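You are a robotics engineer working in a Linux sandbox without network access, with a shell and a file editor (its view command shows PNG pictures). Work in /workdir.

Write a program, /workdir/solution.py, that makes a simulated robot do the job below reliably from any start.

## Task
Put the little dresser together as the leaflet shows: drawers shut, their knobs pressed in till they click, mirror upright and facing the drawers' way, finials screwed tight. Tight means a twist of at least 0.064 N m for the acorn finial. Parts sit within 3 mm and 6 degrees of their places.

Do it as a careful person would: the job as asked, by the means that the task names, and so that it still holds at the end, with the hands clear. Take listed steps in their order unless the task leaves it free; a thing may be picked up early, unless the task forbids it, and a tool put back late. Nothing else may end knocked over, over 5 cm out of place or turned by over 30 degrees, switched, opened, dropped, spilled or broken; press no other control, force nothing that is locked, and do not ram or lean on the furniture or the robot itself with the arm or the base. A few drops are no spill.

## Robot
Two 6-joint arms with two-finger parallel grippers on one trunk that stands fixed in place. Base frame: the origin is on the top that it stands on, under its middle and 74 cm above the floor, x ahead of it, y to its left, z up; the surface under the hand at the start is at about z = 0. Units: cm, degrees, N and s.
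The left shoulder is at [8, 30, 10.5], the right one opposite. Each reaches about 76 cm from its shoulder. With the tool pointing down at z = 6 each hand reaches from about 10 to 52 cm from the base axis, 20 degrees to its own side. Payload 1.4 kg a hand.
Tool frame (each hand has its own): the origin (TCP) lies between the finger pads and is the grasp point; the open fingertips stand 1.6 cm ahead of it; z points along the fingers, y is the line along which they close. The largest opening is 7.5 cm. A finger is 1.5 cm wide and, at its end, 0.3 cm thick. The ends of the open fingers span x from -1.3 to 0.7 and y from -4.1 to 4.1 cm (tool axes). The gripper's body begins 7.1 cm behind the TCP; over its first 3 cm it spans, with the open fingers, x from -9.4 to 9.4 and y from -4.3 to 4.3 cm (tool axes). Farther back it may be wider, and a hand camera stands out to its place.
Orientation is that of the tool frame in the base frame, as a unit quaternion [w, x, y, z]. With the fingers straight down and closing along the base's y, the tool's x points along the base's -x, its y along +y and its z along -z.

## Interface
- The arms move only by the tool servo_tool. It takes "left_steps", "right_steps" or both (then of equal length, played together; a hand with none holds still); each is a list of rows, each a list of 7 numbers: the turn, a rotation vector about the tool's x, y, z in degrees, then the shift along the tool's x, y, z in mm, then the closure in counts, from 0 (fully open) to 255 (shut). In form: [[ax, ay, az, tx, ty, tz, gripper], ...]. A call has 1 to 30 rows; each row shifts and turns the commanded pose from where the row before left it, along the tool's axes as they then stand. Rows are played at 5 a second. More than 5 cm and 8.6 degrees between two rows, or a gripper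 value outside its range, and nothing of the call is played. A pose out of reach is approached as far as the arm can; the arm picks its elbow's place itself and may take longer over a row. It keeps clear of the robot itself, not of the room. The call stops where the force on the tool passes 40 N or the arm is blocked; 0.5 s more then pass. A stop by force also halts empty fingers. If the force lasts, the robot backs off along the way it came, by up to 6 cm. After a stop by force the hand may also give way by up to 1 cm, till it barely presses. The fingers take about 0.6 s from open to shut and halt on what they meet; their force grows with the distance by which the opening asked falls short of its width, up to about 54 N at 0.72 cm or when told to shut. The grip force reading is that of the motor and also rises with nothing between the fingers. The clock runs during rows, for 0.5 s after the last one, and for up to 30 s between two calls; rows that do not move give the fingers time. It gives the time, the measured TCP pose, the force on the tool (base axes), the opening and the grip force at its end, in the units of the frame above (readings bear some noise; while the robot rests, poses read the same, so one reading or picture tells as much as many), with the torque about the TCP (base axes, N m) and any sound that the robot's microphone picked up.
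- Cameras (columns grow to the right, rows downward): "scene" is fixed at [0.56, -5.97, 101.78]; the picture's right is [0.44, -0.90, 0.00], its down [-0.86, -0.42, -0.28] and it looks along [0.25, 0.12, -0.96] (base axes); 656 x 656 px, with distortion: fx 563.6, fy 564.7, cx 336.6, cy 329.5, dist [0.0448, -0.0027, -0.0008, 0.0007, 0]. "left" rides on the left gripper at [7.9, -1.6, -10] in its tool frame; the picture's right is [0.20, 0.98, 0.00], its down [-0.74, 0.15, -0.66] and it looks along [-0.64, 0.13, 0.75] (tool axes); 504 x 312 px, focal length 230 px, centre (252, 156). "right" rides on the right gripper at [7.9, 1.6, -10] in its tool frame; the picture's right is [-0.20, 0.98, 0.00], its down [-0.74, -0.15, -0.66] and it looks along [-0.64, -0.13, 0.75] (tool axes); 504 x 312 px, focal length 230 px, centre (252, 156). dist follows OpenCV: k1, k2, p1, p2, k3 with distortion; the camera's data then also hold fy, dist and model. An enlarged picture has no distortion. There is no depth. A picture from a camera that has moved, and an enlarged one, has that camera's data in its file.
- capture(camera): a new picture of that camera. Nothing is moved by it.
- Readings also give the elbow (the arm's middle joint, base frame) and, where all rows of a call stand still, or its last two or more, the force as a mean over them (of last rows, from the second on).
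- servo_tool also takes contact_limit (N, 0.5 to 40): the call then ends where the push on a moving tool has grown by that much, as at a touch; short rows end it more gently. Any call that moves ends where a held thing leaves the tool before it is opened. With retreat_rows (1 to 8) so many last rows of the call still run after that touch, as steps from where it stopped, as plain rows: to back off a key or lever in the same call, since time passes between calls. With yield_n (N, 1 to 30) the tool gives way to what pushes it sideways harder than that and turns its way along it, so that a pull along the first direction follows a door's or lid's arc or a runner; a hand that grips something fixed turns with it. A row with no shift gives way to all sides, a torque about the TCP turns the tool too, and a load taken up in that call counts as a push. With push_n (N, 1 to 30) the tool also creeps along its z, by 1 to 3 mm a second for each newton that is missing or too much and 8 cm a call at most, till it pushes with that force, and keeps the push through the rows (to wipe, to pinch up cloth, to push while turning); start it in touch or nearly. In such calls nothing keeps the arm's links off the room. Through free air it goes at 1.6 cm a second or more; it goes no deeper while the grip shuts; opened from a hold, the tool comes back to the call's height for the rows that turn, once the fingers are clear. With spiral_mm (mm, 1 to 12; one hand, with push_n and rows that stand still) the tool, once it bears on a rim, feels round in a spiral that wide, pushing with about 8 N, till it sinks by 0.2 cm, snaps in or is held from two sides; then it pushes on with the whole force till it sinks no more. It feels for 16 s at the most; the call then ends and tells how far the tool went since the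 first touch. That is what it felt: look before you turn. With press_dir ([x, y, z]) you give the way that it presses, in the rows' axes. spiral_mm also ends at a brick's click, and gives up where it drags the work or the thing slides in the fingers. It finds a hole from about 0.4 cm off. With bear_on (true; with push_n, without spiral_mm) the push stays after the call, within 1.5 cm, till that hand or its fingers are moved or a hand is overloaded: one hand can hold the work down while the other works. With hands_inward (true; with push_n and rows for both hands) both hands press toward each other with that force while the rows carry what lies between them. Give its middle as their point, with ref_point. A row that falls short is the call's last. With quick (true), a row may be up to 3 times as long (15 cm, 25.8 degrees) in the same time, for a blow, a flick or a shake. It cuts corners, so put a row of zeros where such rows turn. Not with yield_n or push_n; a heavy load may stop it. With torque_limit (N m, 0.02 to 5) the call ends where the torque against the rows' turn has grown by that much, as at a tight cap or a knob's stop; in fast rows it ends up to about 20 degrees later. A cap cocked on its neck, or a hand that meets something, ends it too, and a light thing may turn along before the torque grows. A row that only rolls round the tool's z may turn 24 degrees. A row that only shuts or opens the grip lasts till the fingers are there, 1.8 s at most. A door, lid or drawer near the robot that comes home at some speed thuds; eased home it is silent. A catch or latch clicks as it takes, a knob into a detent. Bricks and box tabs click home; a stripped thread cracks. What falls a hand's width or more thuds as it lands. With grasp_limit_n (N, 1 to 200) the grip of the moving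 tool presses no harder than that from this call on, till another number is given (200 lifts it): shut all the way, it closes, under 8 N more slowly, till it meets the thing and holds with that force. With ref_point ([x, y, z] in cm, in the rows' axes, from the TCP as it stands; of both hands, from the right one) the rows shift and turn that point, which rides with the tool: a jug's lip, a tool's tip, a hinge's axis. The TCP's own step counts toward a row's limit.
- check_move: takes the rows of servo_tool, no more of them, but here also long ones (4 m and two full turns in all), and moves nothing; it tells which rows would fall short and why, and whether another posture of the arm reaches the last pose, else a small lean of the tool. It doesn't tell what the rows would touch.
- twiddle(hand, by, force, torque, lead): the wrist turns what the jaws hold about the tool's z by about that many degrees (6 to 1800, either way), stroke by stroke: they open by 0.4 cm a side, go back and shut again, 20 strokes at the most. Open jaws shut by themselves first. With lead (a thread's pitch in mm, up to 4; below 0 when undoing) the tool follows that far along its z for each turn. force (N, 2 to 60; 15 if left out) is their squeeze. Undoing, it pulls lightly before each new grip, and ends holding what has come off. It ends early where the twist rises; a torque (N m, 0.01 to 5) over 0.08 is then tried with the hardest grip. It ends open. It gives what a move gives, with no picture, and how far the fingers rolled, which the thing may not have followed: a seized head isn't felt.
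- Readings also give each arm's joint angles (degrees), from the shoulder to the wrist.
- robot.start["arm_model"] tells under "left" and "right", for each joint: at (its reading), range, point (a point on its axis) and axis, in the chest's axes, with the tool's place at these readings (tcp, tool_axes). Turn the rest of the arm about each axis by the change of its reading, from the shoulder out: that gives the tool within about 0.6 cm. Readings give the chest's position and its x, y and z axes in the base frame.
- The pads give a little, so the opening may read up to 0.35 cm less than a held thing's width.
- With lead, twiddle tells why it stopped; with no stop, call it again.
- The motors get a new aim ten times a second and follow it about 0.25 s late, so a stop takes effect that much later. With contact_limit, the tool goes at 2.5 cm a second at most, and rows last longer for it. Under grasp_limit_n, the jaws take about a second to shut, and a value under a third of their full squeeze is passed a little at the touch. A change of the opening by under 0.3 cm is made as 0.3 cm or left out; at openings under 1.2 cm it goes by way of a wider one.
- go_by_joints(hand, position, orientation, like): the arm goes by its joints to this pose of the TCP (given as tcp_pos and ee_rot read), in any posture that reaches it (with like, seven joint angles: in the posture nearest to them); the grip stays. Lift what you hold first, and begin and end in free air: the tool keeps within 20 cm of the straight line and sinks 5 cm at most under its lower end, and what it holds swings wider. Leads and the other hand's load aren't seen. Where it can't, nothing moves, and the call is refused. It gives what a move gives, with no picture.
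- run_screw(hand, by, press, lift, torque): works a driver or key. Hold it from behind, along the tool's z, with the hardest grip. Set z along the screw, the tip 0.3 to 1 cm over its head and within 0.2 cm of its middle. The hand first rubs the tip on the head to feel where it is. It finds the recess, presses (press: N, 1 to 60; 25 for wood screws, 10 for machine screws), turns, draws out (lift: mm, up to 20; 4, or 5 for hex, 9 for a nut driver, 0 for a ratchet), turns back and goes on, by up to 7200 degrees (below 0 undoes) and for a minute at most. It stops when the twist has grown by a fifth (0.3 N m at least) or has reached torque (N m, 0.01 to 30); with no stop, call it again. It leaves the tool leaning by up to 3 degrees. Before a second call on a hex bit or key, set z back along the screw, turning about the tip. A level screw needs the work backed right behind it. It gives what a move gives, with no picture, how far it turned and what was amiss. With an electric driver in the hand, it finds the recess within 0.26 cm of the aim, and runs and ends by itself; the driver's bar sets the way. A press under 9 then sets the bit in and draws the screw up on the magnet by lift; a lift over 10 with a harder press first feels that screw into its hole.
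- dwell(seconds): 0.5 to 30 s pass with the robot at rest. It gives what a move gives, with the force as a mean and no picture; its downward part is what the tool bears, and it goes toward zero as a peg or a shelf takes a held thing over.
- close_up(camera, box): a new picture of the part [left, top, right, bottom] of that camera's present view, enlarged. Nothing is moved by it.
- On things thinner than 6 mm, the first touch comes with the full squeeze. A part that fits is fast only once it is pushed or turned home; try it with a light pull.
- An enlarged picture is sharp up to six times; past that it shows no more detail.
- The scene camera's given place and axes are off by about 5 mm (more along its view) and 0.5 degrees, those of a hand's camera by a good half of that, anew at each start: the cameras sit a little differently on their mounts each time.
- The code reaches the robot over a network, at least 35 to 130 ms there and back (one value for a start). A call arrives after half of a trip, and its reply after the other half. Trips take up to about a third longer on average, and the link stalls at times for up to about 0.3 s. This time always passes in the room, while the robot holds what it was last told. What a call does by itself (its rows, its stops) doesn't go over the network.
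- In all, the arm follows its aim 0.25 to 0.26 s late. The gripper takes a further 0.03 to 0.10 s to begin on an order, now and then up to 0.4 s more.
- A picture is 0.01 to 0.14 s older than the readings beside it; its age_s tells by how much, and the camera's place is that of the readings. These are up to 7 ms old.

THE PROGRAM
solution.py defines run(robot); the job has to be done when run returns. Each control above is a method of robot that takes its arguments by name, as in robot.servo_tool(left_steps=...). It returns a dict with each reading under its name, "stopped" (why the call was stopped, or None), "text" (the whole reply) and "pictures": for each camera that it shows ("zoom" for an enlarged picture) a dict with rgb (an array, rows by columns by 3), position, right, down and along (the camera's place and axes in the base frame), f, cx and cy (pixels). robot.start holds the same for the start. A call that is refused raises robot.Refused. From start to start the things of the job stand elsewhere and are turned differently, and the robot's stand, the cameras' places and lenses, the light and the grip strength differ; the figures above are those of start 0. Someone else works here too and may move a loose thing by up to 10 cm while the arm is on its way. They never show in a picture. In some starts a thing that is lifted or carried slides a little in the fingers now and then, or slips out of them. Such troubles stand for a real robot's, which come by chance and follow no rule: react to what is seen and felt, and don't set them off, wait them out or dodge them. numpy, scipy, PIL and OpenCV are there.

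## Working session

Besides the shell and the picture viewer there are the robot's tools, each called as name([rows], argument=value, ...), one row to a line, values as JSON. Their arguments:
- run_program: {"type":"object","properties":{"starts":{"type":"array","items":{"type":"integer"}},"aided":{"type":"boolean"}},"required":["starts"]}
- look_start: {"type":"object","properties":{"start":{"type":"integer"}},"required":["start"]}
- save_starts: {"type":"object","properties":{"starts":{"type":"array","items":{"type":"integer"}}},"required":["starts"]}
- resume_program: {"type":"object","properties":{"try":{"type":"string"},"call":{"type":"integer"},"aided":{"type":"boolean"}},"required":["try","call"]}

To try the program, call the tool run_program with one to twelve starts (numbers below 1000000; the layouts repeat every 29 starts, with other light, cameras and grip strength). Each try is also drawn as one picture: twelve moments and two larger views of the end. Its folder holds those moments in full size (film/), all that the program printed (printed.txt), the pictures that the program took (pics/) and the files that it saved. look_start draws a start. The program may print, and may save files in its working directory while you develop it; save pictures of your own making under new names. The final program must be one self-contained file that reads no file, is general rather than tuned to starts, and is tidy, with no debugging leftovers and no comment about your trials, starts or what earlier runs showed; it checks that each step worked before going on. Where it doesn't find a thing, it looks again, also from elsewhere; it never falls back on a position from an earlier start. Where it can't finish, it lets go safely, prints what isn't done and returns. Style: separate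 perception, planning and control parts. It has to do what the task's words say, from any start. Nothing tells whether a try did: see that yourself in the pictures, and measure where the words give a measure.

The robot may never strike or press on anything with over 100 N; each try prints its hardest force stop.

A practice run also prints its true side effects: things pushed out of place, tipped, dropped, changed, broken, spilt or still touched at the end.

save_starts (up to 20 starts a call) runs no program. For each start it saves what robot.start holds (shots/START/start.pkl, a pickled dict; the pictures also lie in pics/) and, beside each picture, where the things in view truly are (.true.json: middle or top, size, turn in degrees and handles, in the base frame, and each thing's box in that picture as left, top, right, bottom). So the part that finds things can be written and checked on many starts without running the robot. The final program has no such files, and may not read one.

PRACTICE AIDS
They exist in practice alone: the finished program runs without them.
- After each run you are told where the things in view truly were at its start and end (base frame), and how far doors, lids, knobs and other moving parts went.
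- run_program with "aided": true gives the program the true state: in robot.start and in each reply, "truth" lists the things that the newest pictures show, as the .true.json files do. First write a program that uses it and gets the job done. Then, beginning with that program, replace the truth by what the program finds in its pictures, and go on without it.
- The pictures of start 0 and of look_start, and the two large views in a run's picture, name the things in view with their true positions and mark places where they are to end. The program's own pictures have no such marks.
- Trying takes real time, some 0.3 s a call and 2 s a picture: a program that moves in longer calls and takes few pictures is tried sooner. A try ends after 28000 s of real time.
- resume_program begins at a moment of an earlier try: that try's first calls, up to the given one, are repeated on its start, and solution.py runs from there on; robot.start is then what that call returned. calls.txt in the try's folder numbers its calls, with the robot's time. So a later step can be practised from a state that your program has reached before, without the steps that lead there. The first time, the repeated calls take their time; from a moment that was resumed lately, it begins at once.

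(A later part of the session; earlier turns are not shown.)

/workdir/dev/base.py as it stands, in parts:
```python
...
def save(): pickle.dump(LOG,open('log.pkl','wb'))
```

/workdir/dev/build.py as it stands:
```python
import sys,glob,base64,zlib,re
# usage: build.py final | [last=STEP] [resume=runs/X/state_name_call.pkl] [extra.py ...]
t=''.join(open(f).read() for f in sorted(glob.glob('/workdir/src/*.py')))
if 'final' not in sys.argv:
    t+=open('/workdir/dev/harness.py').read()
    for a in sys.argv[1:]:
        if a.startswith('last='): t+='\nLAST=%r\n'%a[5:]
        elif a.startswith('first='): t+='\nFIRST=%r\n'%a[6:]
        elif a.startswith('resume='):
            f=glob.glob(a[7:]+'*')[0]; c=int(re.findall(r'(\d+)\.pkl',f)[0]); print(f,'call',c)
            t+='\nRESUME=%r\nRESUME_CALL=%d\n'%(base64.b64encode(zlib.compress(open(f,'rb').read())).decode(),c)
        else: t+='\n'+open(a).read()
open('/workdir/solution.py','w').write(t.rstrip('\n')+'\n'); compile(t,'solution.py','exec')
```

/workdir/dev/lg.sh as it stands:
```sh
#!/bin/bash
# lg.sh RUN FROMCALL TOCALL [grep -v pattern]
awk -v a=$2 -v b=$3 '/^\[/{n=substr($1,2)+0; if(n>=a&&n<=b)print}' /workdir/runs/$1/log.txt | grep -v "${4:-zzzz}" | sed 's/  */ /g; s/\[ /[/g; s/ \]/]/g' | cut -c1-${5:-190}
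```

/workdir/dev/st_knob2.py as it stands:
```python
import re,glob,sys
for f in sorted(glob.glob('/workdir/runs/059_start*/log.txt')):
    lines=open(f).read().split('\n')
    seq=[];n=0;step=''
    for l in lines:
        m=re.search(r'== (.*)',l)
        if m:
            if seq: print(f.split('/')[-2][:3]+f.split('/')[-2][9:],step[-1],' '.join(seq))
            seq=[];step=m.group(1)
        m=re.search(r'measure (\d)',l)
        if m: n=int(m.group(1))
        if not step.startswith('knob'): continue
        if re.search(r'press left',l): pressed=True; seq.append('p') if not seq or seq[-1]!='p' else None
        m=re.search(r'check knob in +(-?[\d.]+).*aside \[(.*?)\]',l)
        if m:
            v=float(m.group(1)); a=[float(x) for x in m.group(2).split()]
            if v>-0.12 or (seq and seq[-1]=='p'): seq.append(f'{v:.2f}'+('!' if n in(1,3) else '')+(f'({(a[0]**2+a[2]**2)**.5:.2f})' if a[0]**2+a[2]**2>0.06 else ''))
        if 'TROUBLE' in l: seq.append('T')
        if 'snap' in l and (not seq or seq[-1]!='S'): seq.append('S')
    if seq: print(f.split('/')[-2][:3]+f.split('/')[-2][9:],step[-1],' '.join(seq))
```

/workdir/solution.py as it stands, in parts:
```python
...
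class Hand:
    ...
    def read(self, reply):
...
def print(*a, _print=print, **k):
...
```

run_program(starts=[500,501,505,506,508,510,511,512,498,517,494,519])

```text
start 500: the program ran to its end; ended at 2027 s after 1057 calls; force stops 0; side effects: none; picture: runs/059_start500/film.png
truly, at the start (base frame, cm): little teal chest middle [26.4, 2.3, 4.9], turned 90.0 degrees; little drawer middle [22.9, 26.0, 2.8], turned -90.0 degrees; little drawer middle [36.4, 26.0, 2.8], turned -90.0 degrees; scalloped rail middle [27.5, -18.0, 2.4], turned -90.0 degrees; mirror post middle [20.5, -12.5, 8.4], turned -90.0 degrees; mirror post middle [20.5, -18.5, 8.4], turned 90.0 degrees; arched mirror middle [35.5, -18.0, 7.8], turned -90.0 degrees; brass drawer knob middle [22.3, 37.0, 2.4], turned -90.0 degrees; brass drawer knob middle [30.3, 37.0, 2.4], turned -90.0 degrees; acorn finial middle [12.6, -18.4, 1.2], turned -35.0 degrees; acorn finial middle [28.7, -33.7, 1.2], turned -53.0 degrees; yellow t-shirt middle [58.9, 20.6, 3.5], its own corners (two of the hem, then the upper outer ends) [[61.3, 14.6, 0.1], [56.6, 19.7, 0.1], [60.0, 31.2, 0.1], [62.8, 23.0, 0.1]], the middle of its top edge [61.0, 22.2, 7.7], 17% lying open; dresser leaflet middle [57.6, -10.6, 13.3], turned -89.0 degrees; dresser project board middle [30.0, 5.5, 1.4], turned -90.0 degrees; armchair leaflet middle [44.5, -21.6, -21.2], turned 0.0 degrees
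truly, at the end (base frame, cm): little teal chest middle [36.0, 5.7, 4.9], turned -93.0 degrees; little drawer middle [34.3, 0.6, 4.6], turned -94.0 degrees; little drawer middle [34.9, 11.1, 4.6], turned -94.0 degrees; scalloped rail middle [38.0, 5.6, 8.9], turned -93.0 degrees; mirror post middle [38.5, 13.9, 15.0], turned -93.0 degrees; mirror post middle [37.5, -2.7, 15.0], turned 87.0 degrees; arched mirror middle [38.1, 5.6, 18.6], turned -93.0 degrees; brass drawer knob middle [28.9, 11.5, 4.6], turned -94.0 degrees; brass drawer knob middle [28.3, 0.9, 4.6], turned -94.0 degrees; acorn finial middle [38.6, 14.4, 23.4], turned 135.0 degrees; acorn finial middle [37.5, -3.2, 23.4], turned -156.0 degrees; dresser project board middle [30.1, 5.6, 1.4], turned -90.0 degrees; yellow t-shirt middle [58.9, 20.6, 3.5], its own corners (two of the hem, then the upper outer ends) [[61.3, 14.6, 0.1], [56.6, 19.7, 0.1], [60.0, 31.2, 0.1], [62.8, 23.0, 0.1]], the middle of its top edge [61.0, 22.2, 7.7], 17% lying open; dresser leaflet middle [57.6, -10.6, 13.3], turned -89.0 degrees
[1057 2027s] end pics 383 cpu 122 wall 3347

start 501: the program ran to its end; ended at 1964 s after 1045 calls; force stops 0; side effects: none; picture: runs/059_start501/film.png
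truly, at the start (base frame, cm): little teal chest middle [26.1, 4.6, 4.9], turned 178.0 degrees; little drawer middle [22.9, 26.0, 2.8], turned -90.0 degrees; little drawer middle [36.4, 26.0, 2.8], turned -90.0 degrees; scalloped rail middle [27.5, -18.0, 2.4], turned -90.0 degrees; mirror post middle [20.5, -12.5, 8.4], turned -90.0 degrees; mirror post middle [20.5, -18.5, 8.4], turned 90.0 degrees; arched mirror middle [35.5, -18.0, 7.8], turned -90.0 degrees; brass drawer knob middle [30.3, 37.0, 2.4], turned -90.0 degrees; acorn finial middle [11.9, -18.6, 1.2], turned -174.0 degrees; acorn finial middle [27.2, -30.8, 1.7], turned -103.0 degrees; yellow t-shirt middle [58.9, 20.6, 3.5], its own corners (two of the hem, then the upper outer ends) [[61.3, 14.6, 0.1], [56.6, 19.7, 0.1], [60.0, 31.2, 0.1], [62.8, 23.0, 0.1]], the middle of its top edge [61.0, 22.2, 7.7], 17% lying open; dresser leaflet middle [57.6, -11.8, 13.3], turned -88.0 degrees; dresser project board middle [30.0, 5.5, 1.4], turned -90.0 degrees
truly, at the end (base frame, cm): little teal chest middle [35.0, 5.5, 4.9], turned -93.0 degrees; little drawer middle [33.5, 0.3, 4.6], turned -93.0 degrees; little drawer middle [33.9, 10.9, 4.6], turned -93.0 degrees; scalloped rail middle [37.1, 5.4, 8.9], turned -93.0 degrees; mirror post middle [37.5, 13.7, 15.0], turned -92.0 degrees; mirror post middle [36.7, -2.8, 15.0], turned 87.0 degrees; arched mirror middle [37.1, 5.5, 18.6], turned -93.0 degrees; brass drawer knob middle [27.9, 11.2, 4.6], turned -93.0 degrees; brass drawer knob middle [27.5, 0.6, 4.6], turned -93.0 degrees; acorn finial middle [37.5, 14.2, 23.4], turned -175.0 degrees; acorn finial middle [36.7, -3.3, 23.4], turned -127.0 degrees; dresser project board middle [30.0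, 5.6, 1.4], turned -90.0 degrees; dresser leaflet middle [57.6, -11.8, 13.3], turned -88.0 degrees; yellow t-shirt middle [58.9, 20.6, 3.5], its own corners (two of the hem, then the upper outer ends) [[61.3, 14.6, 0.1], [56.6, 19.7, 0.1], [60.0, 31.2, 0.1], [62.8, 23.0, 0.1]], the middle of its top edge [61.0, 22.2, 7.7], 17% lying open
[49] drawer 1: the fingers find no hold on the chest
[1045 1964s] end pics 377 cpu 116 wall 3374

start 505: the program ran to its end; ended at 2079 s after 1115 calls; force stops 0; side effects: none; picture: runs/059_start505/film.png
truly, at the start (base frame, cm): little teal chest middle [26.4, 3.4, 4.9], turned 88.0 degrees; little drawer middle [23.3, 22.8, 2.8], turned -91.0 degrees; little drawer middle [36.8, 22.5, 2.8], turned -91.0 degrees; scalloped rail middle [27.0, -21.3, 2.4], turned -91.0 degrees; mirror post middle [20.1, -15.7, 8.4], turned -91.0 degrees; mirror post middle [20.0, -21.7, 8.4], turned 89.0 degrees; arched mirror middle [35.0, -21.5, 7.8], turned -91.0 degrees; brass drawer knob middle [22.9, 33.8, 2.4], turned -91.0 degrees; brass drawer knob middle [30.9, 33.7, 2.4], turned -91.0 degrees; acorn finial middle [14.3, -27.8, 1.7], turned -151.0 degrees; acorn finial middle [23.5, -24.2, 1.8], turned -158.0 degrees; yellow t-shirt middle [58.9, 20.6, 3.5], its own corners (two of the hem, then the upper outer ends) [[61.3, 14.6, 0.1], [56.6, 19.7, 0.1], [60.0, 31.2, 0.1], [62.8, 23.0, 0.1]], the middle of its top edge [61.0, 22.2, 7.7], 17% lying open; dresser leaflet middle [58.6, -12.2, 13.3], turned -89.0 degrees; dresser project board middle [30.0, 2.1, 1.4], turned -91.0 degrees
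truly, at the end (base frame, cm): little teal chest middle [35.3, 2.3, 4.9], turned -90.0 degrees; little drawer middle [33.8, -3.0, 4.6], turned -91.0 degrees; little drawer middle [33.9, 7.6, 4.6], turned -90.0 degrees; scalloped rail middle [37.3, 2.3, 8.9], turned -90.0 degrees; mirror post middle [37.4, 10.7, 15.0], turned -91.0 degrees; mirror post middle [37.3, -6.0, 15.0], turned 90.0 degrees; arched mirror middle [37.4, 2.6, 18.6], turned -90.0 degrees; brass drawer knob middle [27.9, 7.6, 4.6], turned -90.0 degrees; brass drawer knob middle [27.8, -2.9, 4.6], turned -91.0 degrees; acorn finial middle [37.3, -6.5, 23.4], turned 178.0 degrees; acorn finial middle [37.4, 11.4, 23.4], turned 138.0 degrees; dresser project board middle [30.0, 2.1, 1.4], turned -91.0 degrees; yellow t-shirt middle [58.9, 20.6, 3.5], its own corners (two of the hem, then the upper outer ends) [[61.3, 14.6, 0.1], [56.6, 19.7, 0.1], [60.0, 31.2, 0.1], [62.8, 23.0, 0.1]], the middle of its top edge [61.0, 22.2, 7.7], 17% lying open; dresser leaflet middle [58.6, -12.2, 13.3], turned -89.0 degrees
[1115 2079s] end pics 394 cpu 138 wall 3617

start 506: the program ran to its end; ended at 1898 s after 1053 calls; force stops 0; side effects: none; picture: runs/059_start506/film.png
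truly, at the start (base frame, cm): little teal chest middle [30.6, 7.6, 4.9], turned -144.0 degrees; little drawer middle [23.9, 26.7, 2.8], turned -91.0 degrees; little drawer middle [37.4, 26.5, 2.8], turned -91.0 degrees; scalloped rail middle [28.0, -17.4, 2.4], turned -91.0 degrees; mirror post middle [21.1, -11.8, 8.4], turned -91.0 degrees; mirror post middle [21.0, -17.8, 8.4], turned 89.0 degrees; arched mirror middle [36.0, -17.5, 7.8], turned -91.0 degrees; brass drawer knob middle [31.4, 37.6, 2.4], turned -91.0 degrees; acorn finial middle [13.7, -21.2, 1.2], turned -34.0 degrees; acorn finial middle [23.9, -32.9, 1.2], turned -109.0 degrees; yellow t-shirt middle [58.9, 20.6, 3.5], its own corners (two of the hem, then the upper outer ends) [[61.3, 14.6, 0.1], [56.6, 19.7, 0.1], [60.0, 31.2, 0.1], [62.8, 23.0, 0.1]], the middle of its top edge [61.0, 22.2, 7.7], 17% lying open; dresser leaflet middle [57.4, -10.7, 13.3], turned -90.0 degrees; dresser project board middle [30.7, 6.1, 1.4], turned -91.0 degrees
truly, at the end (base frame, cm): little teal chest middle [34.9, 6.3, 4.9], turned -93.0 degrees; little drawer middle [33.2, 1.2, 4.6], turned -93.0 degrees; little drawer middle [33.8, 11.8, 4.6], turned -93.0 degrees; scalloped rail middle [36.9, 6.2, 8.9], turned -93.0 degrees; mirror post middle [37.4, 14.5, 15.0], turned -93.0 degrees; mirror post middle [36.5, -2.1, 15.0], turned 87.0 degrees; arched mirror middle [37.0, 6.2, 18.6], turned -93.0 degrees; brass drawer knob middle [27.8, 12.1, 4.6], turned -93.0 degrees; brass drawer knob middle [27.2, 1.5, 4.6], turned -93.0 degrees; acorn finial middle [37.4, 15.0, 23.4], turned 132.0 degrees; acorn finial middle [36.5, -2.6, 23.4], turned -127.0 degrees; dresser project board middle [30.8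, 6.2, 1.4], turned -91.0 degrees; yellow t-shirt middle [58.9, 20.6, 3.5], its own corners (two of the hem, then the upper outer ends) [[61.3, 14.6, 0.1], [56.6, 19.7, 0.1], [60.0, 31.2, 0.1], [62.8, 23.0, 0.1]], the middle of its top edge [61.0, 22.2, 7.7], 17% lying open; dresser leaflet middle [57.4, -10.7, 13.3], turned -90.0 degrees
[442] post 2: the right arm found no free way
[450] post 2: the right arm found no free way
[1053 1898s] end pics 379 cpu 150 wall 3274

start 508: the program ran to its end; ended at 2022 s after 1087 calls; force stops 0; side effects: none; picture: runs/059_start508/film.png
truly, at the start (base frame, cm): little teal chest middle [27.8, 0.0, 4.9], turned 166.0 degrees; little drawer middle [22.1, 26.1, 2.8], turned -89.0 degrees; little drawer middle [35.6, 26.4, 2.8], turned -89.0 degrees; scalloped rail middle [27.4, -17.8, 2.4], turned -89.0 degrees; mirror post middle [20.3, -12.4, 8.4], turned -89.0 degrees; mirror post middle [20.4, -18.4, 8.4], turned 91.0 degrees; arched mirror middle [35.4, -17.6, 7.8], turned -89.0 degrees; brass drawer knob middle [21.3, 37.2, 2.4], turned -89.0 degrees; brass drawer knob middle [29.3, 37.3, 2.4], turned -89.0 degrees; acorn finial middle [18.2, -24.1, 1.8], turned -114.0 degrees; yellow t-shirt middle [58.9, 20.6, 3.5], its own corners (two of the hem, then the upper outer ends) [[61.3, 14.6, 0.1], [56.6, 19.7, 0.1], [60.0, 31.2, 0.1], [62.8, 23.0, 0.1]], the middle of its top edge [61.0, 22.2, 7.7], 17% lying open; dresser leaflet middle [58.0, -13.9, 13.3], turned -90.0 degrees; dresser project board middle [29.5, 5.8, 1.4], turned -89.0 degrees
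truly, at the end (base frame, cm): little teal chest middle [34.7, 5.4, 4.9], turned -93.0 degrees; little drawer middle [33.0, 0.3, 4.6], turned -93.0 degrees; little drawer middle [33.5, 10.7, 4.6], turned -93.0 degrees; scalloped rail middle [36.7, 5.3, 8.9], turned -93.0 degrees; mirror post middle [37.1, 13.6, 15.0], turned -93.0 degrees; mirror post middle [36.3, -2.9, 15.0], turned 87.0 degrees; arched mirror middle [36.7, 5.3, 18.6], turned -93.0 degrees; brass drawer knob middle [27.6, 11.0, 4.6], turned -93.0 degrees; brass drawer knob middle [27.1, 0.6, 4.6], turned -93.0 degrees; acorn finial middle [37.2, 14.1, 23.4], turned -170.0 degrees; acorn finial middle [36.3, -3.4, 23.4], turned -89.0 degrees; dresser project board middle [29.5, 5.8, 1.4], turned -89.0 degrees; dresser leaflet middle [58.0, -13.9, 13.3], turned -90.0 degrees; yellow t-shirt middle [58.9, 20.6, 3.5], its own corners (two of the hem, then the upper outer ends) [[61.3, 14.6, 0.1], [56.6, 19.7, 0.1], [60.0, 31.2, 0.1], [62.8, 23.0, 0.1]], the middle of its top edge [61.0, 22.2, 7.7], 17% lying open
[48] chest: the drawer has been moved
[1087 2022s] end pics 402 cpu 148 wall 3313

start 510: the program ran to its end; ended at 2258 s after 1286 calls; force stops 0; side effects: none; picture: runs/059_start510/film.png
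truly, at the start (base frame, cm): little teal chest middle [27.0, 1.1, 4.9], turned -18.0 degrees; little drawer middle [23.7, 19.3, 2.8], turned -91.0 degrees; little drawer middle [37.2, 19.1, 2.8], turned -91.0 degrees; scalloped rail middle [27.7, -24.8, 2.4], turned -91.0 degrees; mirror post middle [20.8, -19.2, 8.4], turned -91.0 degrees; mirror post middle [20.7, -25.2, 8.4], turned 89.0 degrees; arched mirror middle [35.7, -24.9, 7.8], turned -91.0 degrees; brass drawer knob middle [23.2, 30.3, 2.4], turned -91.0 degrees; brass drawer knob middle [31.2, 30.2, 2.4], turned -91.0 degrees; acorn finial middle [29.4, -13.1, 1.8], turned -109.0 degrees; dresser leaflet middle [57.6, -18.3, 13.3], turned -90.0 degrees; yellow t-shirt middle [58.9, 15.6, 3.5], its own corners (two of the hem, then the upper outer ends) [[61.3, 9.6, 0.1], [56.6, 14.7, 0.1], [60.0, 26.2, 0.1], [62.8, 18.0, 0.1]], the middle of its top edge [61.0, 17.2, 7.7], 17% lying open; dresser project board middle [30.5, -1.3, 1.4], turned -91.0 degrees; spindle middle [19.8, -31.3, -16.7], turned 90.0 degrees; armchair leaflet middle [44.5, -26.6, -21.2], turned 0.0 degrees; doll armchair middle [14.0, -26.5, -21.8], turned -90.0 degrees
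truly, at the end (base frame, cm): little teal chest middle [35.7, 1.7, 4.9], turned -90.0 degrees; little drawer middle [34.3, -3.6, 4.6], turned -90.0 degrees; little drawer middle [34.3, 7.1, 4.6], turned -90.0 degrees; scalloped rail middle [37.7, 1.7, 8.9], turned -90.0 degrees; mirror post middle [37.8, 10.0, 15.0], turned -90.0 degrees; mirror post middle [37.8, -6.6, 15.0], turned 89.0 degrees; arched mirror middle [37.8, 1.6, 18.6], turned -90.0 degrees; brass drawer knob middle [28.4, 7.1, 4.6], turned -90.0 degrees; brass drawer knob middle [28.3, -3.6, 4.6], turned -90.0 degrees; acorn finial middle [37.8, 10.5, 23.4], turned 97.0 degrees; acorn finial middle [37.8, -7.1, 23.4], turned -161.0 degrees; dresser project board middle [30.7, -1.2, 1.4], turned -91.0 degrees; dresser leaflet middle [57.6, -18.3, 13.3], turned -90.0 degrees; spindle middle [19.8, -31.3, -16.7], turned 90.0 degrees; yellow t-shirt middle [58.9, 15.6, 3.5], its own corners (two of the hem, then the upper outer ends) [[61.3, 9.6, 0.1], [56.6, 14.7, 0.1], [60.0, 26.2, 0.1], [62.8, 18.0, 0.1]], the middle of its top edge [61.0, 17.2, 7.7], 17% lying open
[96] drawer 1: the fingers find no hold on the chest
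[368] knob 1: the knob did not click
[723] post 2: a move was cut short: the arm would meet the other arm
[1285 2258s] end pics 514 cpu 191 wall 3907

start 511: the program ran to its end; ended at 2100 s after 1085 calls; force stops 0; side effects: none; picture: runs/059_start511/film.png
truly, at the start (base frame, cm): little teal chest middle [25.9, 3.3, 4.9], turned -147.0 degrees; little drawer middle [22.9, 26.0, 2.8], turned -90.0 degrees; little drawer middle [36.4, 26.0, 2.8], turned -90.0 degrees; scalloped rail middle [27.5, -18.0, 2.4], turned -90.0 degrees; mirror post middle [20.5, -12.5, 8.4], turned -90.0 degrees; mirror post middle [20.5, -18.5, 8.4], turned 90.0 degrees; arched mirror middle [35.5, -18.0, 7.8], turned -90.0 degrees; brass drawer knob middle [22.3, 37.0, 2.4], turned -90.0 degrees; brass drawer knob middle [30.3, 37.0, 2.4], turned -90.0 degrees; acorn finial middle [20.9, -23.2, 1.8], turned -110.0 degrees; acorn finial middle [23.5, -32.5, 1.2], turned -63.0 degrees; yellow t-shirt middle [58.9, 20.6, 3.5], its own corners (two of the hem, then the upper outer ends) [[61.3, 14.6, 0.1], [56.6, 19.7, 0.1], [60.0, 31.2, 0.1], [62.8, 23.0, 0.1]], the middle of its top edge [61.0, 22.2, 7.7], 17% lying open; dresser leaflet middle [58.4, -12.8, 13.3], turned -88.0 degrees; dresser project board middle [30.0, 5.5, 1.4], turned -90.0 degrees
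truly, at the end (base frame, cm): little teal chest middle [34.4, 5.2, 4.9], turned -92.0 degrees; little drawer middle [32.9, 0.0, 4.6], turned -92.0 degrees; little drawer middle [33.2, 10.6, 4.6], turned -92.0 degrees; scalloped rail middle [36.5, 5.1, 8.9], turned -92.0 degrees; mirror post middle [36.7, 13.5, 15.0], turned -92.0 degrees; mirror post middle [36.2, -3.2, 15.0], turned 88.0 degrees; arched mirror middle [36.5, 5.3, 18.6], turned -92.0 degrees; brass drawer knob middle [27.2, 10.7, 4.6], turned -92.0 degrees; brass drawer knob middle [26.9, 0.2, 4.6], turned -92.0 degrees; acorn finial middle [36.8, 14.0, 23.4], turned 158.0 degrees; acorn finial middle [36.2, -3.7, 23.4], turned -102.0 degrees; dresser project board middle [30.0, 5.4, 1.4], turned -90.0 degrees; dresser leaflet middle [58.4, -12.8, 13.3], turned -88.0 degrees; yellow t-shirt middle [58.9, 20.6, 3.5], its own corners (two of the hem, then the upper outer ends) [[61.3, 14.6, 0.1], [56.6, 19.7, 0.1], [60.0, 31.2, 0.1], [62.8, 23.0, 0.1]], the middle of its top edge [61.0, 22.2, 7.7], 17% lying open
[1085 2100s] end pics 380 cpu 131 wall 3519

start 512: the program ran to its end; ended at 1979 s after 1082 calls; force stops 0; side effects: none; picture: runs/059_start512/film.png
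truly, at the start (base frame, cm): little teal chest middle [34.2, -0.5, 4.9], turned 173.0 degrees; little drawer middle [27.5, 19.5, 2.8], turned -93.0 degrees; little drawer middle [41.0, 18.9, 2.8], turned -93.0 degrees; scalloped rail middle [30.0, -24.7, 2.4], turned -93.0 degrees; mirror post middle [23.3, -18.8, 8.4], turned -93.0 degrees; mirror post middle [23.0, -24.8, 8.4], turned 87.0 degrees; arched mirror middle [38.0, -25.0, 7.8], turned -93.0 degrees; brass drawer knob middle [27.4, 30.6, 2.4], turned -93.0 degrees; brass drawer knob middle [35.4, 30.2, 2.4], turned -93.0 degrees; acorn finial middle [19.4, -31.0, 1.8], turned -37.0 degrees; acorn finial middle [31.6, -15.5, 1.8], turned 123.0 degrees; dresser leaflet middle [63.0, -19.0, 13.3], turned -90.0 degrees; top rail middle [24.8, -26.5, -8.5], turned -90.0 degrees; yellow t-shirt middle [63.9, 15.6, 3.5], its own corners (two of the hem, then the upper outer ends) [[66.3, 9.6, 0.1], [61.6, 14.7, 0.1], [65.0, 26.2, 0.1], [67.8, 18.0, 0.1]], the middle of its top edge [66.0, 17.2, 7.7], 17% lying open; dresser project board middle [33.6, -1.3, 1.4], turned -93.0 degrees; spindle middle [24.8, -31.3, -16.7], turned 90.0 degrees
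truly, at the end (base frame, cm): little teal chest middle [34.4, -1.1, 4.9], turned -96.0 degrees; little drawer middle [32.5, -6.2, 4.6], turned -96.0 degrees; little drawer middle [33.6, 4.3, 4.6], turned -96.0 degrees; scalloped rail middle [36.4, -1.4, 8.9], turned -96.0 degrees; mirror post middle [37.3, 6.9, 15.0], turned -95.0 degrees; mirror post middle [35.6, -9.6, 15.0], turned 83.0 degrees; arched mirror middle [36.5, -1.5, 18.6], turned -96.0 degrees; brass drawer knob middle [27.6, 4.9, 4.6], turned -96.0 degrees; brass drawer knob middle [26.6, -5.6, 4.6], turned -96.0 degrees; acorn finial middle [37.4, 7.4, 23.4], turned 179.0 degrees; acorn finial middle [35.6, -10.1, 23.4], turned -145.0 degrees; top rail middle [24.8, -26.5, -8.5], turned -90.0 degrees; dresser project board middle [33.6, -1.3, 1.4], turned -93.0 degrees; split spindle middle [24.8, -28.1, -16.7], turned 90.0 degrees; spindle middle [24.8, -31.3, -16.7], turned 90.0 degrees; spindle middle [24.8, -24.9, -16.7], turned 90.0 degrees
[1082 1979s] end pics 387 cpu 130 wall 3358

start 498: the program ran to its end; ended at 1989 s after 1111 calls; force stops 0; side effects: none; picture: runs/059_start498/film.png
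truly, at the start (base frame, cm): little teal chest middle [31.2, 1.8, 4.9], turned -84.0 degrees; little drawer middle [28.0, 20.3, 2.8], turned -92.0 degrees; little drawer middle [41.5, 19.9, 2.8], turned -92.0 degrees; scalloped rail middle [31.3, -23.7, 2.4], turned -92.0 degrees; mirror post middle [24.4, -18.1, 8.4], turned -92.0 degrees; mirror post middle [23.4, -23.6, 8.3], turned 88.0 degrees; arched mirror middle [39.3, -24.0, 7.8], turned -92.0 degrees; brass drawer knob middle [27.8, 31.4, 2.4], turned -92.0 degrees; brass drawer knob middle [35.7, 31.2, 2.4], turned -92.0 degrees; acorn finial middle [17.8, -29.3, 1.3], turned -119.0 degrees; acorn finial middle [30.7, -37.2, 1.3], turned -106.0 degrees; yellow t-shirt middle [63.9, 15.6, 3.5], its own corners (two of the hem, then the upper outer ends) [[66.3, 9.6, 0.1], [61.6, 14.7, 0.1], [65.0, 26.2, 0.1], [67.8, 18.0, 0.1]], the middle of its top edge [66.0, 17.2, 7.7], 17% lying open; dresser project board middle [34.5, -0.4, 1.4], turned -92.0 degrees; dresser leaflet middle [63.0, -14.7, 13.3], turned -89.0 degrees
truly, at the end (base frame, cm): little teal chest middle [34.3, 0.1, 4.9], turned -93.0 degrees; little drawer middle [32.6, -5.1, 4.6], turned -94.0 degrees; little drawer middle [33.3, 5.5, 4.6], turned -93.0 degrees; scalloped rail middle [36.4, -0.1, 8.9], turned -94.0 degrees; mirror post middle [36.9, 8.2, 15.0], turned -94.0 degrees; mirror post middle [35.9, -8.5, 15.0], turned 87.0 degrees; arched mirror middle [36.4, -0.4, 18.6], turned -93.0 degrees; brass drawer knob middle [27.3, 5.9, 4.6], turned -93.0 degrees; brass drawer knob middle [26.6, -4.7, 4.6], turned -94.0 degrees; acorn finial middle [36.9, 8.8, 23.4], turned 77.0 degrees; acorn finial middle [35.9, -9.2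, 23.4], turned -159.0 degrees; dresser project board middle [34.5, -0.4, 1.4], turned -92.0 degrees; dresser leaflet middle [63.0, -14.7, 13.3], turned -89.0 degrees; yellow t-shirt middle [63.9, 15.6, 3.5], its own corners (two of the hem, then the upper outer ends) [[66.3, 9.6, 0.1], [61.6, 14.7, 0.1], [65.0, 26.2, 0.1], [67.8, 18.0, 0.1]], the middle of its top edge [66.0, 17.2, 7.7], 17% lying open
[15] chest: the chest is not where it was
[409] post 1: the post is not where it was
[484] post 2: the post is not where it was
[1111 1989s] end pics 421 cpu 135 wall 3372

start 517: the program ran to its end; ended at 2243 s after 1211 calls; force stops 0; side effects: none; picture: runs/059_start517/film.png
truly, at the start (base frame, cm): little teal chest middle [29.5, -1.8, 4.9], turned 0.0 degrees; little drawer middle [27.0, 21.1, 2.8], turned -94.0 degrees; little drawer middle [40.4, 20.3, 2.8], turned -94.0 degrees; scalloped rail middle [28.0, -23.2, 2.4], turned -94.0 degrees; mirror post middle [20.8, -17.1, 8.3], turned -94.0 degrees; mirror post middle [20.4, -23.2, 8.3], turned 86.0 degrees; arched mirror middle [34.3, -23.8, 7.7], turned -94.0 degrees; brass drawer knob middle [27.7, 41.8, 1.0], turned 77.0 degrees; brass drawer knob middle [35.1, 26.5, 1.6], turned 89.0 degrees; acorn finial middle [-4.2, -31.3, 1.2], turned 13.0 degrees; acorn finial middle [26.4, -38.0, 1.2], turned 103.0 degrees; dresser leaflet middle [63.2, -16.4, 13.3], turned -90.0 degrees; yellow t-shirt middle [63.9, 15.6, 3.5], its own corners (two of the hem, then the upper outer ends) [[66.3, 9.6, 0.1], [61.6, 14.7, 0.1], [65.0, 26.2, 0.1], [67.8, 18.0, 0.1]], the middle of its top edge [66.0, 17.2, 7.7], 17% lying open; dresser project board middle [32.4, 0.2, 1.4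], turned -94.0 degrees; armchair leaflet middle [49.5, -26.6, -21.2], turned 0.0 degrees; doll armchair middle [19.0, -26.5, -21.8], turned -90.0 degrees
truly, at the end (base frame, cm): little teal chest middle [35.7, 0.1, 4.9], turned -98.0 degrees; little drawer middle [33.7, -4.9, 4.6], turned -98.0 degrees; little drawer middle [35.1, 5.6, 4.6], turned -98.0 degrees; scalloped rail middle [37.7, -0.3, 8.9], turned -98.0 degrees; mirror post middle [38.9, 8.0, 15.0], turned -98.0 degrees; mirror post middle [36.7, -8.4, 15.0], turned 82.0 degrees; arched mirror middle [37.8, -0.3, 18.6], turned -98.0 degrees; brass drawer knob middle [29.2, 6.4, 4.6], turned 82.0 degrees; brass drawer knob middle [27.7, -4.1, 4.6], turned 82.0 degrees; acorn finial middle [36.6, -8.9, 23.4], turned -27.0 degrees; acorn finial middle [39.0, 8.5, 23.4], turned 163.0 degrees; dresser project board middle [32.4, 0.2, 1.4], turned -94.0 degrees; dresser leaflet middle [63.2, -16.4, 13.3], turned -90.0 degrees; yellow t-shirt middle [63.9, 15.6, 3.5], its own corners (two of the hem, then the upper outer ends) [[66.3, 9.6, 0.1], [61.6, 14.7, 0.1], [65.0, 26.2, 0.1], [67.8, 18.0, 0.1]], the middle of its top edge [66.0, 17.2, 7.7], 17% lying open; doll armchair middle [19.0, -26.5, -21.8], turned -90.0 degrees
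[59] chest: the knob has been moved
[222] knob 1: the mirror has been moved
[476] post 1: the post is not where it was
[493] post 1: the post is not where it was
[941] finial 2: the right arm found no free way
[1211 2243s] end pics 471 cpu 192 wall 3723

start 494: the program ran to its end; ended at 2118 s after 1155 calls; force stops 0; side effects: none; picture: runs/059_start494/film.png
truly, at the start (base frame, cm): little teal chest middle [27.3, 4.7, 4.9], turned -117.0 degrees; little drawer middle [23.7, 24.6, 2.8], turned -90.0 degrees; little drawer middle [37.2, 24.5, 2.8], turned -90.0 degrees; scalloped rail middle [27.9, -19.4, 2.4], turned -90.0 degrees; mirror post middle [21.0, -13.8, 8.4], turned -90.0 degrees; mirror post middle [20.9, -19.8, 8.4], turned 90.0 degrees; arched mirror middle [35.9, -19.4, 7.8], turned -90.0 degrees; brass drawer knob middle [23.2, 35.7, 2.4], turned -90.0 degrees; brass drawer knob middle [31.2, 35.6, 2.4], turned -90.0 degrees; acorn finial middle [15.8, -25.8, 1.8], turned 169.0 degrees; acorn finial middle [24.4, -21.4, 1.8], turned 123.0 degrees; yellow t-shirt middle [58.9, 20.6, 3.5], its own corners (two of the hem, then the upper outer ends) [[61.3, 14.6, 0.1], [56.6, 19.7, 0.1], [60.0, 31.2, 0.1], [62.8, 23.0, 0.1]], the middle of its top edge [61.0, 22.2, 7.7], 17% lying open; dresser leaflet middle [59.1, -9.8, 13.3], turned -89.0 degrees; dresser project board middle [30.6, 4.1, 1.4], turned -90.0 degrees
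truly, at the end (base frame, cm): little teal chest middle [34.7, 3.9, 4.9], turned -98.0 degrees; little drawer middle [32.6, -1.1, 4.6], turned -98.0 degrees; little drawer middle [34.1, 9.3, 4.6], turned -98.0 degrees; scalloped rail middle [36.7, 3.5, 8.9], turned -98.0 degrees; mirror post middle [38.0, 11.8, 15.0], turned -98.0 degrees; mirror post middle [35.6, -4.6, 15.0], turned 82.0 degrees; arched mirror middle [36.8, 3.7, 18.6], turned -98.0 degrees; brass drawer knob middle [28.2, 10.2, 4.6], turned -98.0 degrees; brass drawer knob middle [26.7, -0.3, 4.6], turned -98.0 degrees; acorn finial middle [35.5, -5.1, 23.4], turned -57.0 degrees; acorn finial middle [38.0, 12.3, 23.4], turned 151.0 degrees; dresser project board middle [30.6, 4.1, 1.4], turned -90.0 degrees; yellow t-shirt middle [58.9, 20.6, 3.5], its own corners (two of the hem, then the upper outer ends) [[61.3, 14.6, 0.1], [56.6, 19.7, 0.1], [60.0, 31.2, 0.1], [62.8, 23.0, 0.1]], the middle of its top edge [61.0, 22.2, 7.7], 17% lying open; dresser leaflet middle [59.1, -9.8, 13.3], turned -89.0 degrees
[436] post 1: the post is not where it was
[1155 2118s] end pics 400 cpu 129 wall 3661

start 519: the program ran to its end; ended at 2044 s after 1061 calls; force stops 0; side effects: none; picture: runs/059_start519/film.png
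truly, at the start (base frame, cm): little teal chest middle [33.0, 2.8, 4.9], turned 176.0 degrees; little drawer middle [25.4, 21.7, 2.8], turned -88.0 degrees; little drawer middle [38.9, 22.1, 2.8], turned -88.0 degrees; scalloped rail middle [31.5, -22.2, 2.4], turned -88.0 degrees; mirror post middle [24.3, -16.9, 8.4], turned -88.0 degrees; mirror post middle [24.6, -22.0, 8.3], turned 92.0 degrees; arched mirror middle [39.5, -21.9, 7.8], turned -88.0 degrees; brass drawer knob middle [24.4, 32.6, 2.4], turned -88.0 degrees; brass drawer knob middle [32.4, 32.9, 2.4], turned -88.0 degrees; acorn finial middle [25.7, -27.3, 1.8], turned -80.0 degrees; acorn finial middle [20.5, -38.6, 1.2], turned -82.0 degrees; yellow t-shirt middle [63.9, 15.6, 3.5], its own corners (two of the hem, then the upper outer ends) [[66.3, 9.6, 0.1], [61.6, 14.7, 0.1], [65.0, 26.2, 0.1], [67.8, 18.0, 0.1]], the middle of its top edge [66.0, 17.2, 7.7], 17% lying open; dresser project board middle [33.2, 1.4, 1.4], turned -88.0 degrees; dresser leaflet middle [63.4, -18.6, 13.3], turned -88.0 degrees; doll armchair middle [19.0, -26.5, -21.8], turned -90.0 degrees; armchair leaflet middle [49.5, -26.6, -21.2], turned 0.0 degrees
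truly, at the end (base frame, cm): little teal chest middle [34.9, 2.2, 4.9], turned -89.0 degrees; little drawer middle [33.6, -3.0, 4.6], turned -89.0 degrees; little drawer middle [33.4, 7.5, 4.6], turned -89.0 degrees; scalloped rail middle [36.9, 2.2, 8.9], turned -89.0 degrees; mirror post middle [36.8, 10.6, 15.0], turned -89.0 degrees; mirror post middle [37.1, -6.0, 15.0], turned 91.0 degrees; arched mirror middle [37.0, 2.4, 18.6], turned -89.0 degrees; brass drawer knob middle [27.6, -3.1, 4.6], turned -89.0 degrees; acorn finial middle [36.8, 11.1, 23.4], turned 146.0 degrees; acorn finial middle [37.1, -6.5, 23.4], turned -138.0 degrees; dresser project board middle [33.2, 1.5, 1.4], turned -88.0 degrees; dresser leaflet middle [63.4, -18.6, 13.3], turned -88.0 degrees; yellow t-shirt middle [63.9, 15.6, 3.5], its own corners (two of the hem, then the upper outer ends) [[66.3, 9.6, 0.1], [61.6, 14.7, 0.1], [65.0, 26.2, 0.1], [67.8, 18.0, 0.1]], the middle of its top edge [66.0, 17.2, 7.7], 17% lying open; doll armchair middle [19.0, -26.5, -21.8], turned -90.0 degrees
[1061 2044s] end pics 392 cpu 166 wall 3416
```

```bash
cd /workdir; sed -i 's/05\[0-9\]_start/059_start/' dev/st_knob2.py; python3 dev/st_knob2.py | cut -c1-200; grep -E "TROUBLE|FAILED" runs/059_start*/log.txt | cut -c6-220; for d in runs/059_start*; do echo -n "${d: -3} "; grep " lean" $d/log.txt | tail -1 | cut -c1-120; done
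```

```text
059494 1 p 0.35! p 0.72 0.72 S 0.92! 0.77!
059494 2 -0.05(0.29) -0.05 -0.00(0.71) -0.03(0.72) p 0.66 0.75 0.76 S 0.87 0.77
059498 1 p 0.60 p 0.75 0.74 S 0.91 0.88
059498 2 0.01 0.01 -0.02(0.74) -0.02(0.74) p 0.52 0.82 S 0.90 0.86
059500 1 p 0.73 p 0.74 0.73 S 0.84 0.84
059500 2 -0.04 -0.05 -0.02(0.79) -0.04(0.80) p 0.71 0.77 S 0.84 0.85
059501 1 p -0.04(0.34) p 0.56 p 0.73 0.73 1.02! S 1.10! 1.16!
059501 2 0.31 0.34(0.25) -0.03(0.91) -0.03(0.92) p 0.54 0.75 0.78 S 0.85 0.87
059505 1 -0.06! p 0.63!(0.33) p -0.02(0.75) -0.03(0.75) p 0.22!(0.25) p 0.59! 0.72! S 1.02! 0.88!
059505 2 -0.09!(0.33) -0.09!(0.32) -0.05(0.76) -0.05(0.77) p -0.06! p 0.70! 0.67! 0.70! S 1.08! 0.77!
059506 1 p 0.59! p 0.76 0.75 0.83! S 1.11! 1.15!
059506 2 0.38! 0.42!(0.28) -0.05(0.95) -0.04(0.96) p 0.62! 0.61! S 0.92! 0.79!
059508 1 p 0.64! p 0.76 0.76 S 0.95! 0.86!
059508 2 0.18 0.17 -0.02(0.85) -0.03(0.85) p 0.76 0.78 0.81 S 0.87 0.88
059510 1 p 0.64 p 0.72 0.72 0.84 0.85 0.84 0.85 0.85 0.85 0.88 0.86 0.83 0.84 0.84 0.84 0.84 0.84 0.84 0.83 T 0.85 0.86 0.86 0.85 0.86 0.86 0.84 p 0.85 0.86
059510 2 -0.10(0.40) -0.07(0.72) -0.08(0.72) p 0.60 0.74 S 0.83 0.85
059511 1 p 0.73! p 0.73 0.73 0.98! S 1.07! 1.04!
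059511 2 -0.06!(0.25) -0.05! -0.05(0.94) -0.06(0.95) p 0.48 0.76 S 0.84 0.86
059512 1 p 0.69 p 0.71 0.71 0.76 S 0.85 0.75
059512 2 -0.05 -0.05 -0.06(0.79) -0.06(0.80) p 0.59 0.76 S 0.84 0.85
059517 1 T p 0.50 p 0.77 0.76 S 0.99 0.77
059517 2 -0.02 0.49 -0.04(0.83) -0.04(0.82) p 0.76 0.78 S 0.87 0.87
059519 1 p 0.73 p 0.75 0.75 S 0.86 0.86
059519 2 -0.08(0.35) -0.06(0.37) -0.05(0.69) -0.06(0.69) p 0.54! 0.74! S 0.89! 0.76!
059_start494/log.txt:[436 624s] TROUBLE post 1: the post is not where it was < put_tenon fetch pick_up take approach
059_start498/log.txt:[15 36s] TROUBLE chest: the chest is not where it was < set_chest take approach
059_start498/log.txt:[409 548s] TROUBLE post 1: the post is not where it was < put_tenon fetch pick_up take approach
059_start498/log.txt:[484 668s] TROUBLE post 2: the post is not where it was < put_tenon fetch pick_up take approach
059_start501/log.txt:[49 108s] TROUBLE drawer 1: the fingers find no hold on the chest < put_drawer hold_chest brace
059_start506/log.txt:[442 647s] TROUBLE post 2: the right arm found no free way < put_tenon fetch pick_up take approach travel
059_start506/log.txt:[450 649s] TROUBLE post 2: the right arm found no free way < put_tenon fetch pick_up take approach make_way rest travel
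059_start508/log.txt:[48 130s] TROUBLE chest: the drawer has been moved < set_chest take approach
059_start510/log.txt:[96 185s] TROUBLE drawer 1: the fingers find no hold on the chest < put_drawer hold_chest brace
059_start510/log.txt:[368 576s] TROUBLE knob 1: the knob did not click < put_knob
059_start510/log.txt:[723 1050s] TROUBLE post 2: a move was cut short: the arm would meet the other arm < put_tenon hook_in press play
059_start517/log.txt:[59 138s] TROUBLE chest: the knob has been moved < set_chest take approach
059_start517/log.txt:[222 370s] TROUBLE knob 1: the mirror has been moved < put_knob fetch pick_up take approach
059_start517/log.txt:[476 692s] TROUBLE post 1: the post is not where it was < put_tenon fetch pick_up take approach
059_start517/log.txt:[493 710s] TROUBLE post 1: the post is not where it was < put_tenon fetch pick_up take approach
059_start517/log.txt:[941 1615s] TROUBLE finial 2: the right arm found no free way < put_finial fetch pick_up take approach travel
494 [1152 2102s]  lean -1.0 []
498 [1109 1974s]  lean -2.2 []
500 [1055 2014s]  lean -1.1 []
501 [1043 1950s]  lean -2.5 []
505 [1113 2062s]  lean -1.8 []
506 [1051 1885s]  lean -1.6 []
508 [1084 2008s]  lean -1.9 []
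510 [1283 2243s]  lean -0.6 []
511 [1082 2084s]  lean -0.7 []
512 [1079 1963s]  lean -0.9 []
517 [1208 2227s]  lean -0.5 []
519 [1058 2024s]  lean -2.4 []
```

```bash
cd /workdir; grep -n "heard\|HEARD\|snap\|click" runs/059_start510/log.txt | cut -c1-200 | head; dev/lg.sh 059_start510 255 300 'glide\|near limit\|measure' 200 | head -40; grep -i -n "snap\|click\|hear" runs/059_start510/calls.txt | cut -c1-200 | head -5; dev/lg.sh 059_start519 1000 1061 'glide\|near limit' 200 | grep -A8 "drawers shut"
```

```text
291:[368 576s] TROUBLE knob 1: the knob did not click < put_knob
427:[557 799s] REPLY ['heard: snap'] None ['heard']
[258 410s] check knob in -0.45 tip -0.45 aside [0.01 0. -0.11] turn [0.2 0.1 0.3]
[260 416s] press left [2. 0. -0.] (0.1, 14) moved [0.03 0.07 -0.1] turned [-0.1 0.4 -0.1]
[261 420s] press left [2. 0. -0.] (0.25, 14) moved [0.6 0.06 0.03] turned [-0.3 -0.6 0.5]
[263 420s] check knob in 0.64 tip 0.64 aside [0.01 0. -0.05] turn [-0.3 -0.8 -0.4]
[263 420s] TEST short press
[264 423s] press left [3. 0. -0.] (0.05, 10) moved [0.23 0.11 0.08] turned [-0.1 -0.3 0.2]
[269 439s] travel right to [32.15 -9.38 13.03] q [24. 23. -9. -8. 41. 50.] left [-0.4 -0.3 0.5 -0.6 0.69 0.38] cpu 0.2
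[273 439s] check knob in 0.72 tip 0.72 aside [-0.07 0. -0.04] turn [-0.7 -0.2 -0.4]
[275 439s] check knob in 0.72 tip 0.72 aside [-0.07 -0. -0.04] turn [-0.7 -0.3 -0.4]
[277 453s] travel right to [39.01 -4.11 11.74] q [28. 23. -8. -25. 10. -88.] left [0.48 -0.06 0.04 0.36 -0.52 -0.09] cpu 0.1
[280 457s] press right [-0. -0. -6.] () moved [0.01 -0.06 0.] turned [0.1 -0.1 0.]
[281 459s] press right [-0. -0. -22.] () moved [-0.03 0.11 0.13] turned [0.3 -0.2 0.2]
[284 462s] check knob in 0.84 tip 0.84 aside [0. 0. -0.09] turn [0.7 0.6 -0.1]
[289 466s] check knob in 0.85 tip 0.85 aside [-0.01 -0. -0.07] turn [-0.2 -0.4 -0.4]
[294 471s] check knob in 0.84 tip 0.84 aside [0.01 0. -0.07] turn [-0.1 -0.3 -0.4]
[299 476s] check knob in 0.85 tip 0.85 aside [-0. -0. -0.06] turn [-0.2 -0.4 -0.4]
[1018 1936s] == drawers shut
[1019 1941s] travel right to [27.59 -29.84 19.36] q [0. -28. 22. -24. 0. 0.] left [-0.02 0.77 -0.67 0.86 -0.54 0.03] cpu 0.1
[1020 1945s] travel left to [19.36 0.81 12.63] q [-44. -4. 29. -35. -28. 111.] left [0.2 0.2 0.32 -0.69 -0.77 -0.06] cpu 0.0
[1021 1945s] measure 1 drawer ev 0.92/118 mv 0.19/0.1 chest ev 0.92/66 mv 0.18/0.2 hands 0.11/0.2 0.00/0.0 cpu 0.1
[1022 1949s] travel left to [25.08 8.74 9.07] q [-32. -17. 43. -53. -14. 64.] left [0.05 -0.2 -0.33 0.66 0.23 -0.61] cpu 0.1
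[1023 1949s] measure 1 drawer ev 0.90/85 mv 0.14/0.5 chest ev 0.86/80 mv 0.05/0.2 hands 0.15/0.3 0.00/0.0 cpu 0.2
[1023 1949s] == mirror upright
[1025 1958s] travel right to [35.16 -6.57 29.58] q [49. -1. -14. -17. -9. 101.] left [-0.24 -0.42 -0.23 0.01 -0.02 0.37] cpu 0.0
[1025 1958s] lean -11.4 []
```

View /workdir/runs/059_start519/film.png

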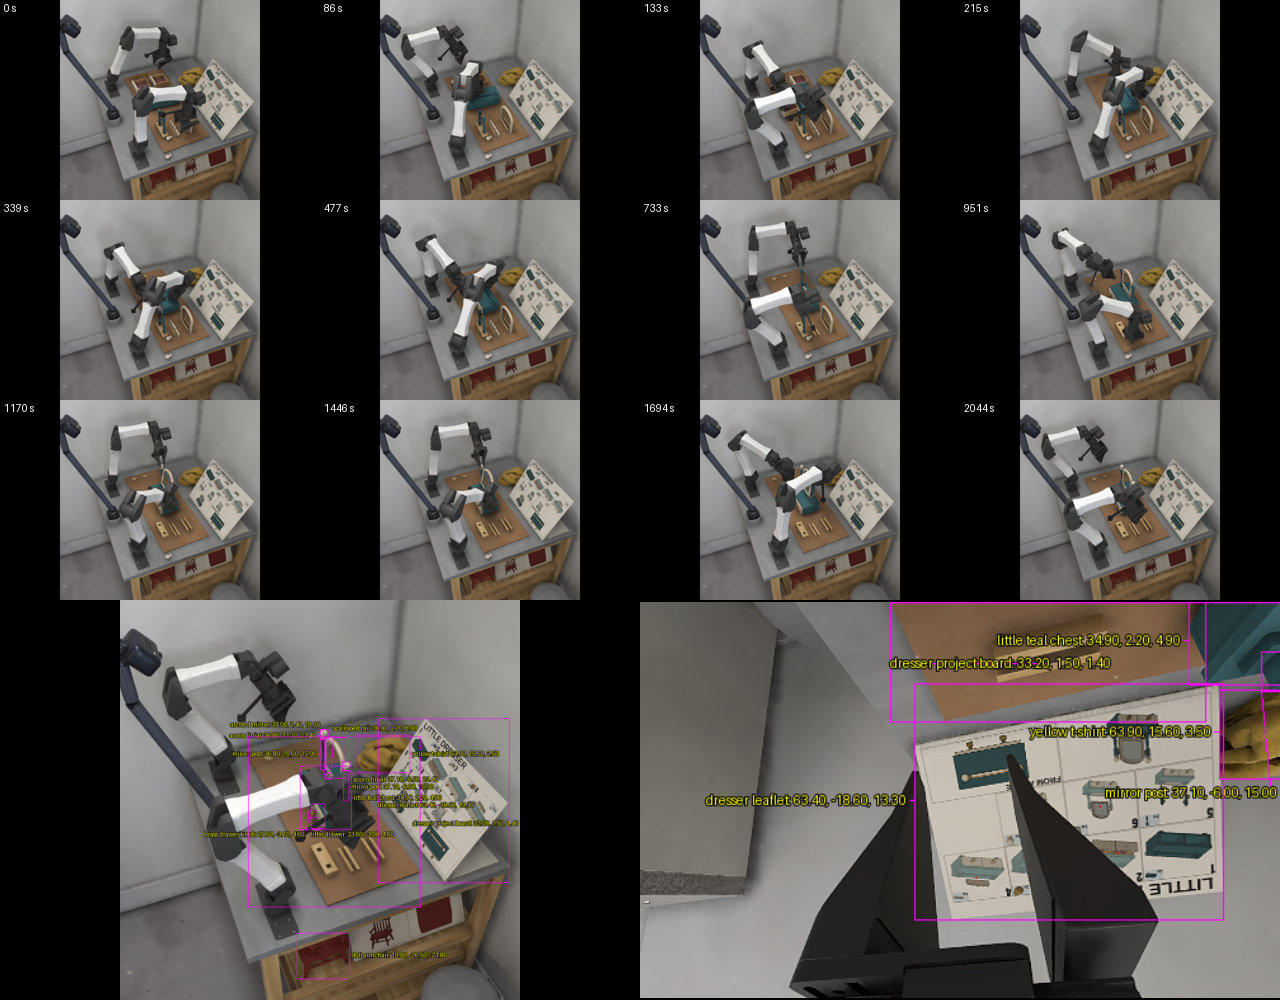

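```bash
cd /workdir; python3 - <<'EOF'
import glob
from PIL import Image
fs=sorted(glob.glob('runs/059_start519/p102[13]*.png'))+sorted(glob.glob('runs/059_start519/p105[78]*.png'))[:2]
print(fs)
im=Image.new('RGB',(1008,624))
for i,f in enumerate(fs[:4]): im.paste(Image.open(f).convert('RGB').resize((504,312)),(504*(i%2),312*(i//2)))
im.save('dev/m.png')
EOF
python3 dev/build.py final; python3 - <<'EOF'
import ast,re,collections
t=open('/workdir/solution.py').read(); tree=ast.parse(t)
words=collections.Counter(re.findall(r'\w+',re.sub(r'""".*?"""','',t,flags=re.S)))
for n in ast.walk(tree):
    if isinstance(n,(ast.FunctionDef,ast.ClassDef)) and words[n.name]<2 and not n.name.startswith('__'): print('unused def',n.name,n.lineno)
    if isinstance(n,ast.FunctionDef):
        used={x.id for x in ast.walk(n) if isinstance(x,ast.Name) and isinstance(x.ctx,ast.Load)}
        for a in n.args.args:
            if a.arg not in used and a.arg!='self': print('unused arg',n.name,a.arg)
        for x in ast.walk(n):
            if isinstance(x,ast.Name) and isinstance(x.ctx,ast.Store) and x.id not in used and x.id!='_': print('unused var',n.name,x.id)
for n in tree.body:
    if isinstance(n,ast.Assign):
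        for x in ast.walk(n):
            if isinstance(x,ast.Name) and isinstance(x.ctx,ast.Store) and words[x.id]<2: print('unused const',x.id)
    if isinstance(n,(ast.Import,ast.ImportFrom)):
        for a in n.names:
            if words[(a.asname or a.name).split('.')[0]]<2: print('unused import',a.name)
attrs=collections.Counter(x.attr for x in ast.walk(tree) if isinstance(x,ast.Attribute) and isinstance(x.ctx,ast.Load))
print('unread attrs',{x.attr for x in ast.walk(tree) if isinstance(x,ast.Attribute) and isinstance(x.ctx,ast.Store) and not attrs[x.attr]})
print(len(t.split('\n')),'lines; longest',max(map(len,t.split('\n'))), sum(len(l)>140 for l in t.split('\n')))
EOF
grep -n -i "print(\|open(\|pickle\|truth\|debug\|trial\|start [0-9]\|earlier run\|TODO" solution.py | cut -c1-170
```

```text
['runs/059_start519/p1021_left.png', 'runs/059_start519/p1023_left.png', 'runs/059_start519/p1057_right.png', 'runs/059_start519/p1058_zoom.png']
unused def run 3315
unread attrs set()
3326 lines; longest 150 4
1473:    The robot guards itself by its readings, which lie offsets from the truth; guarded are the spheres that it sees.
3291:                print(f'{name}: {trouble}')
3323:            print('Not done:', ', '.join(name for name, _ in steps[index:]))
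3325:    print('The dresser is assembled.')
```

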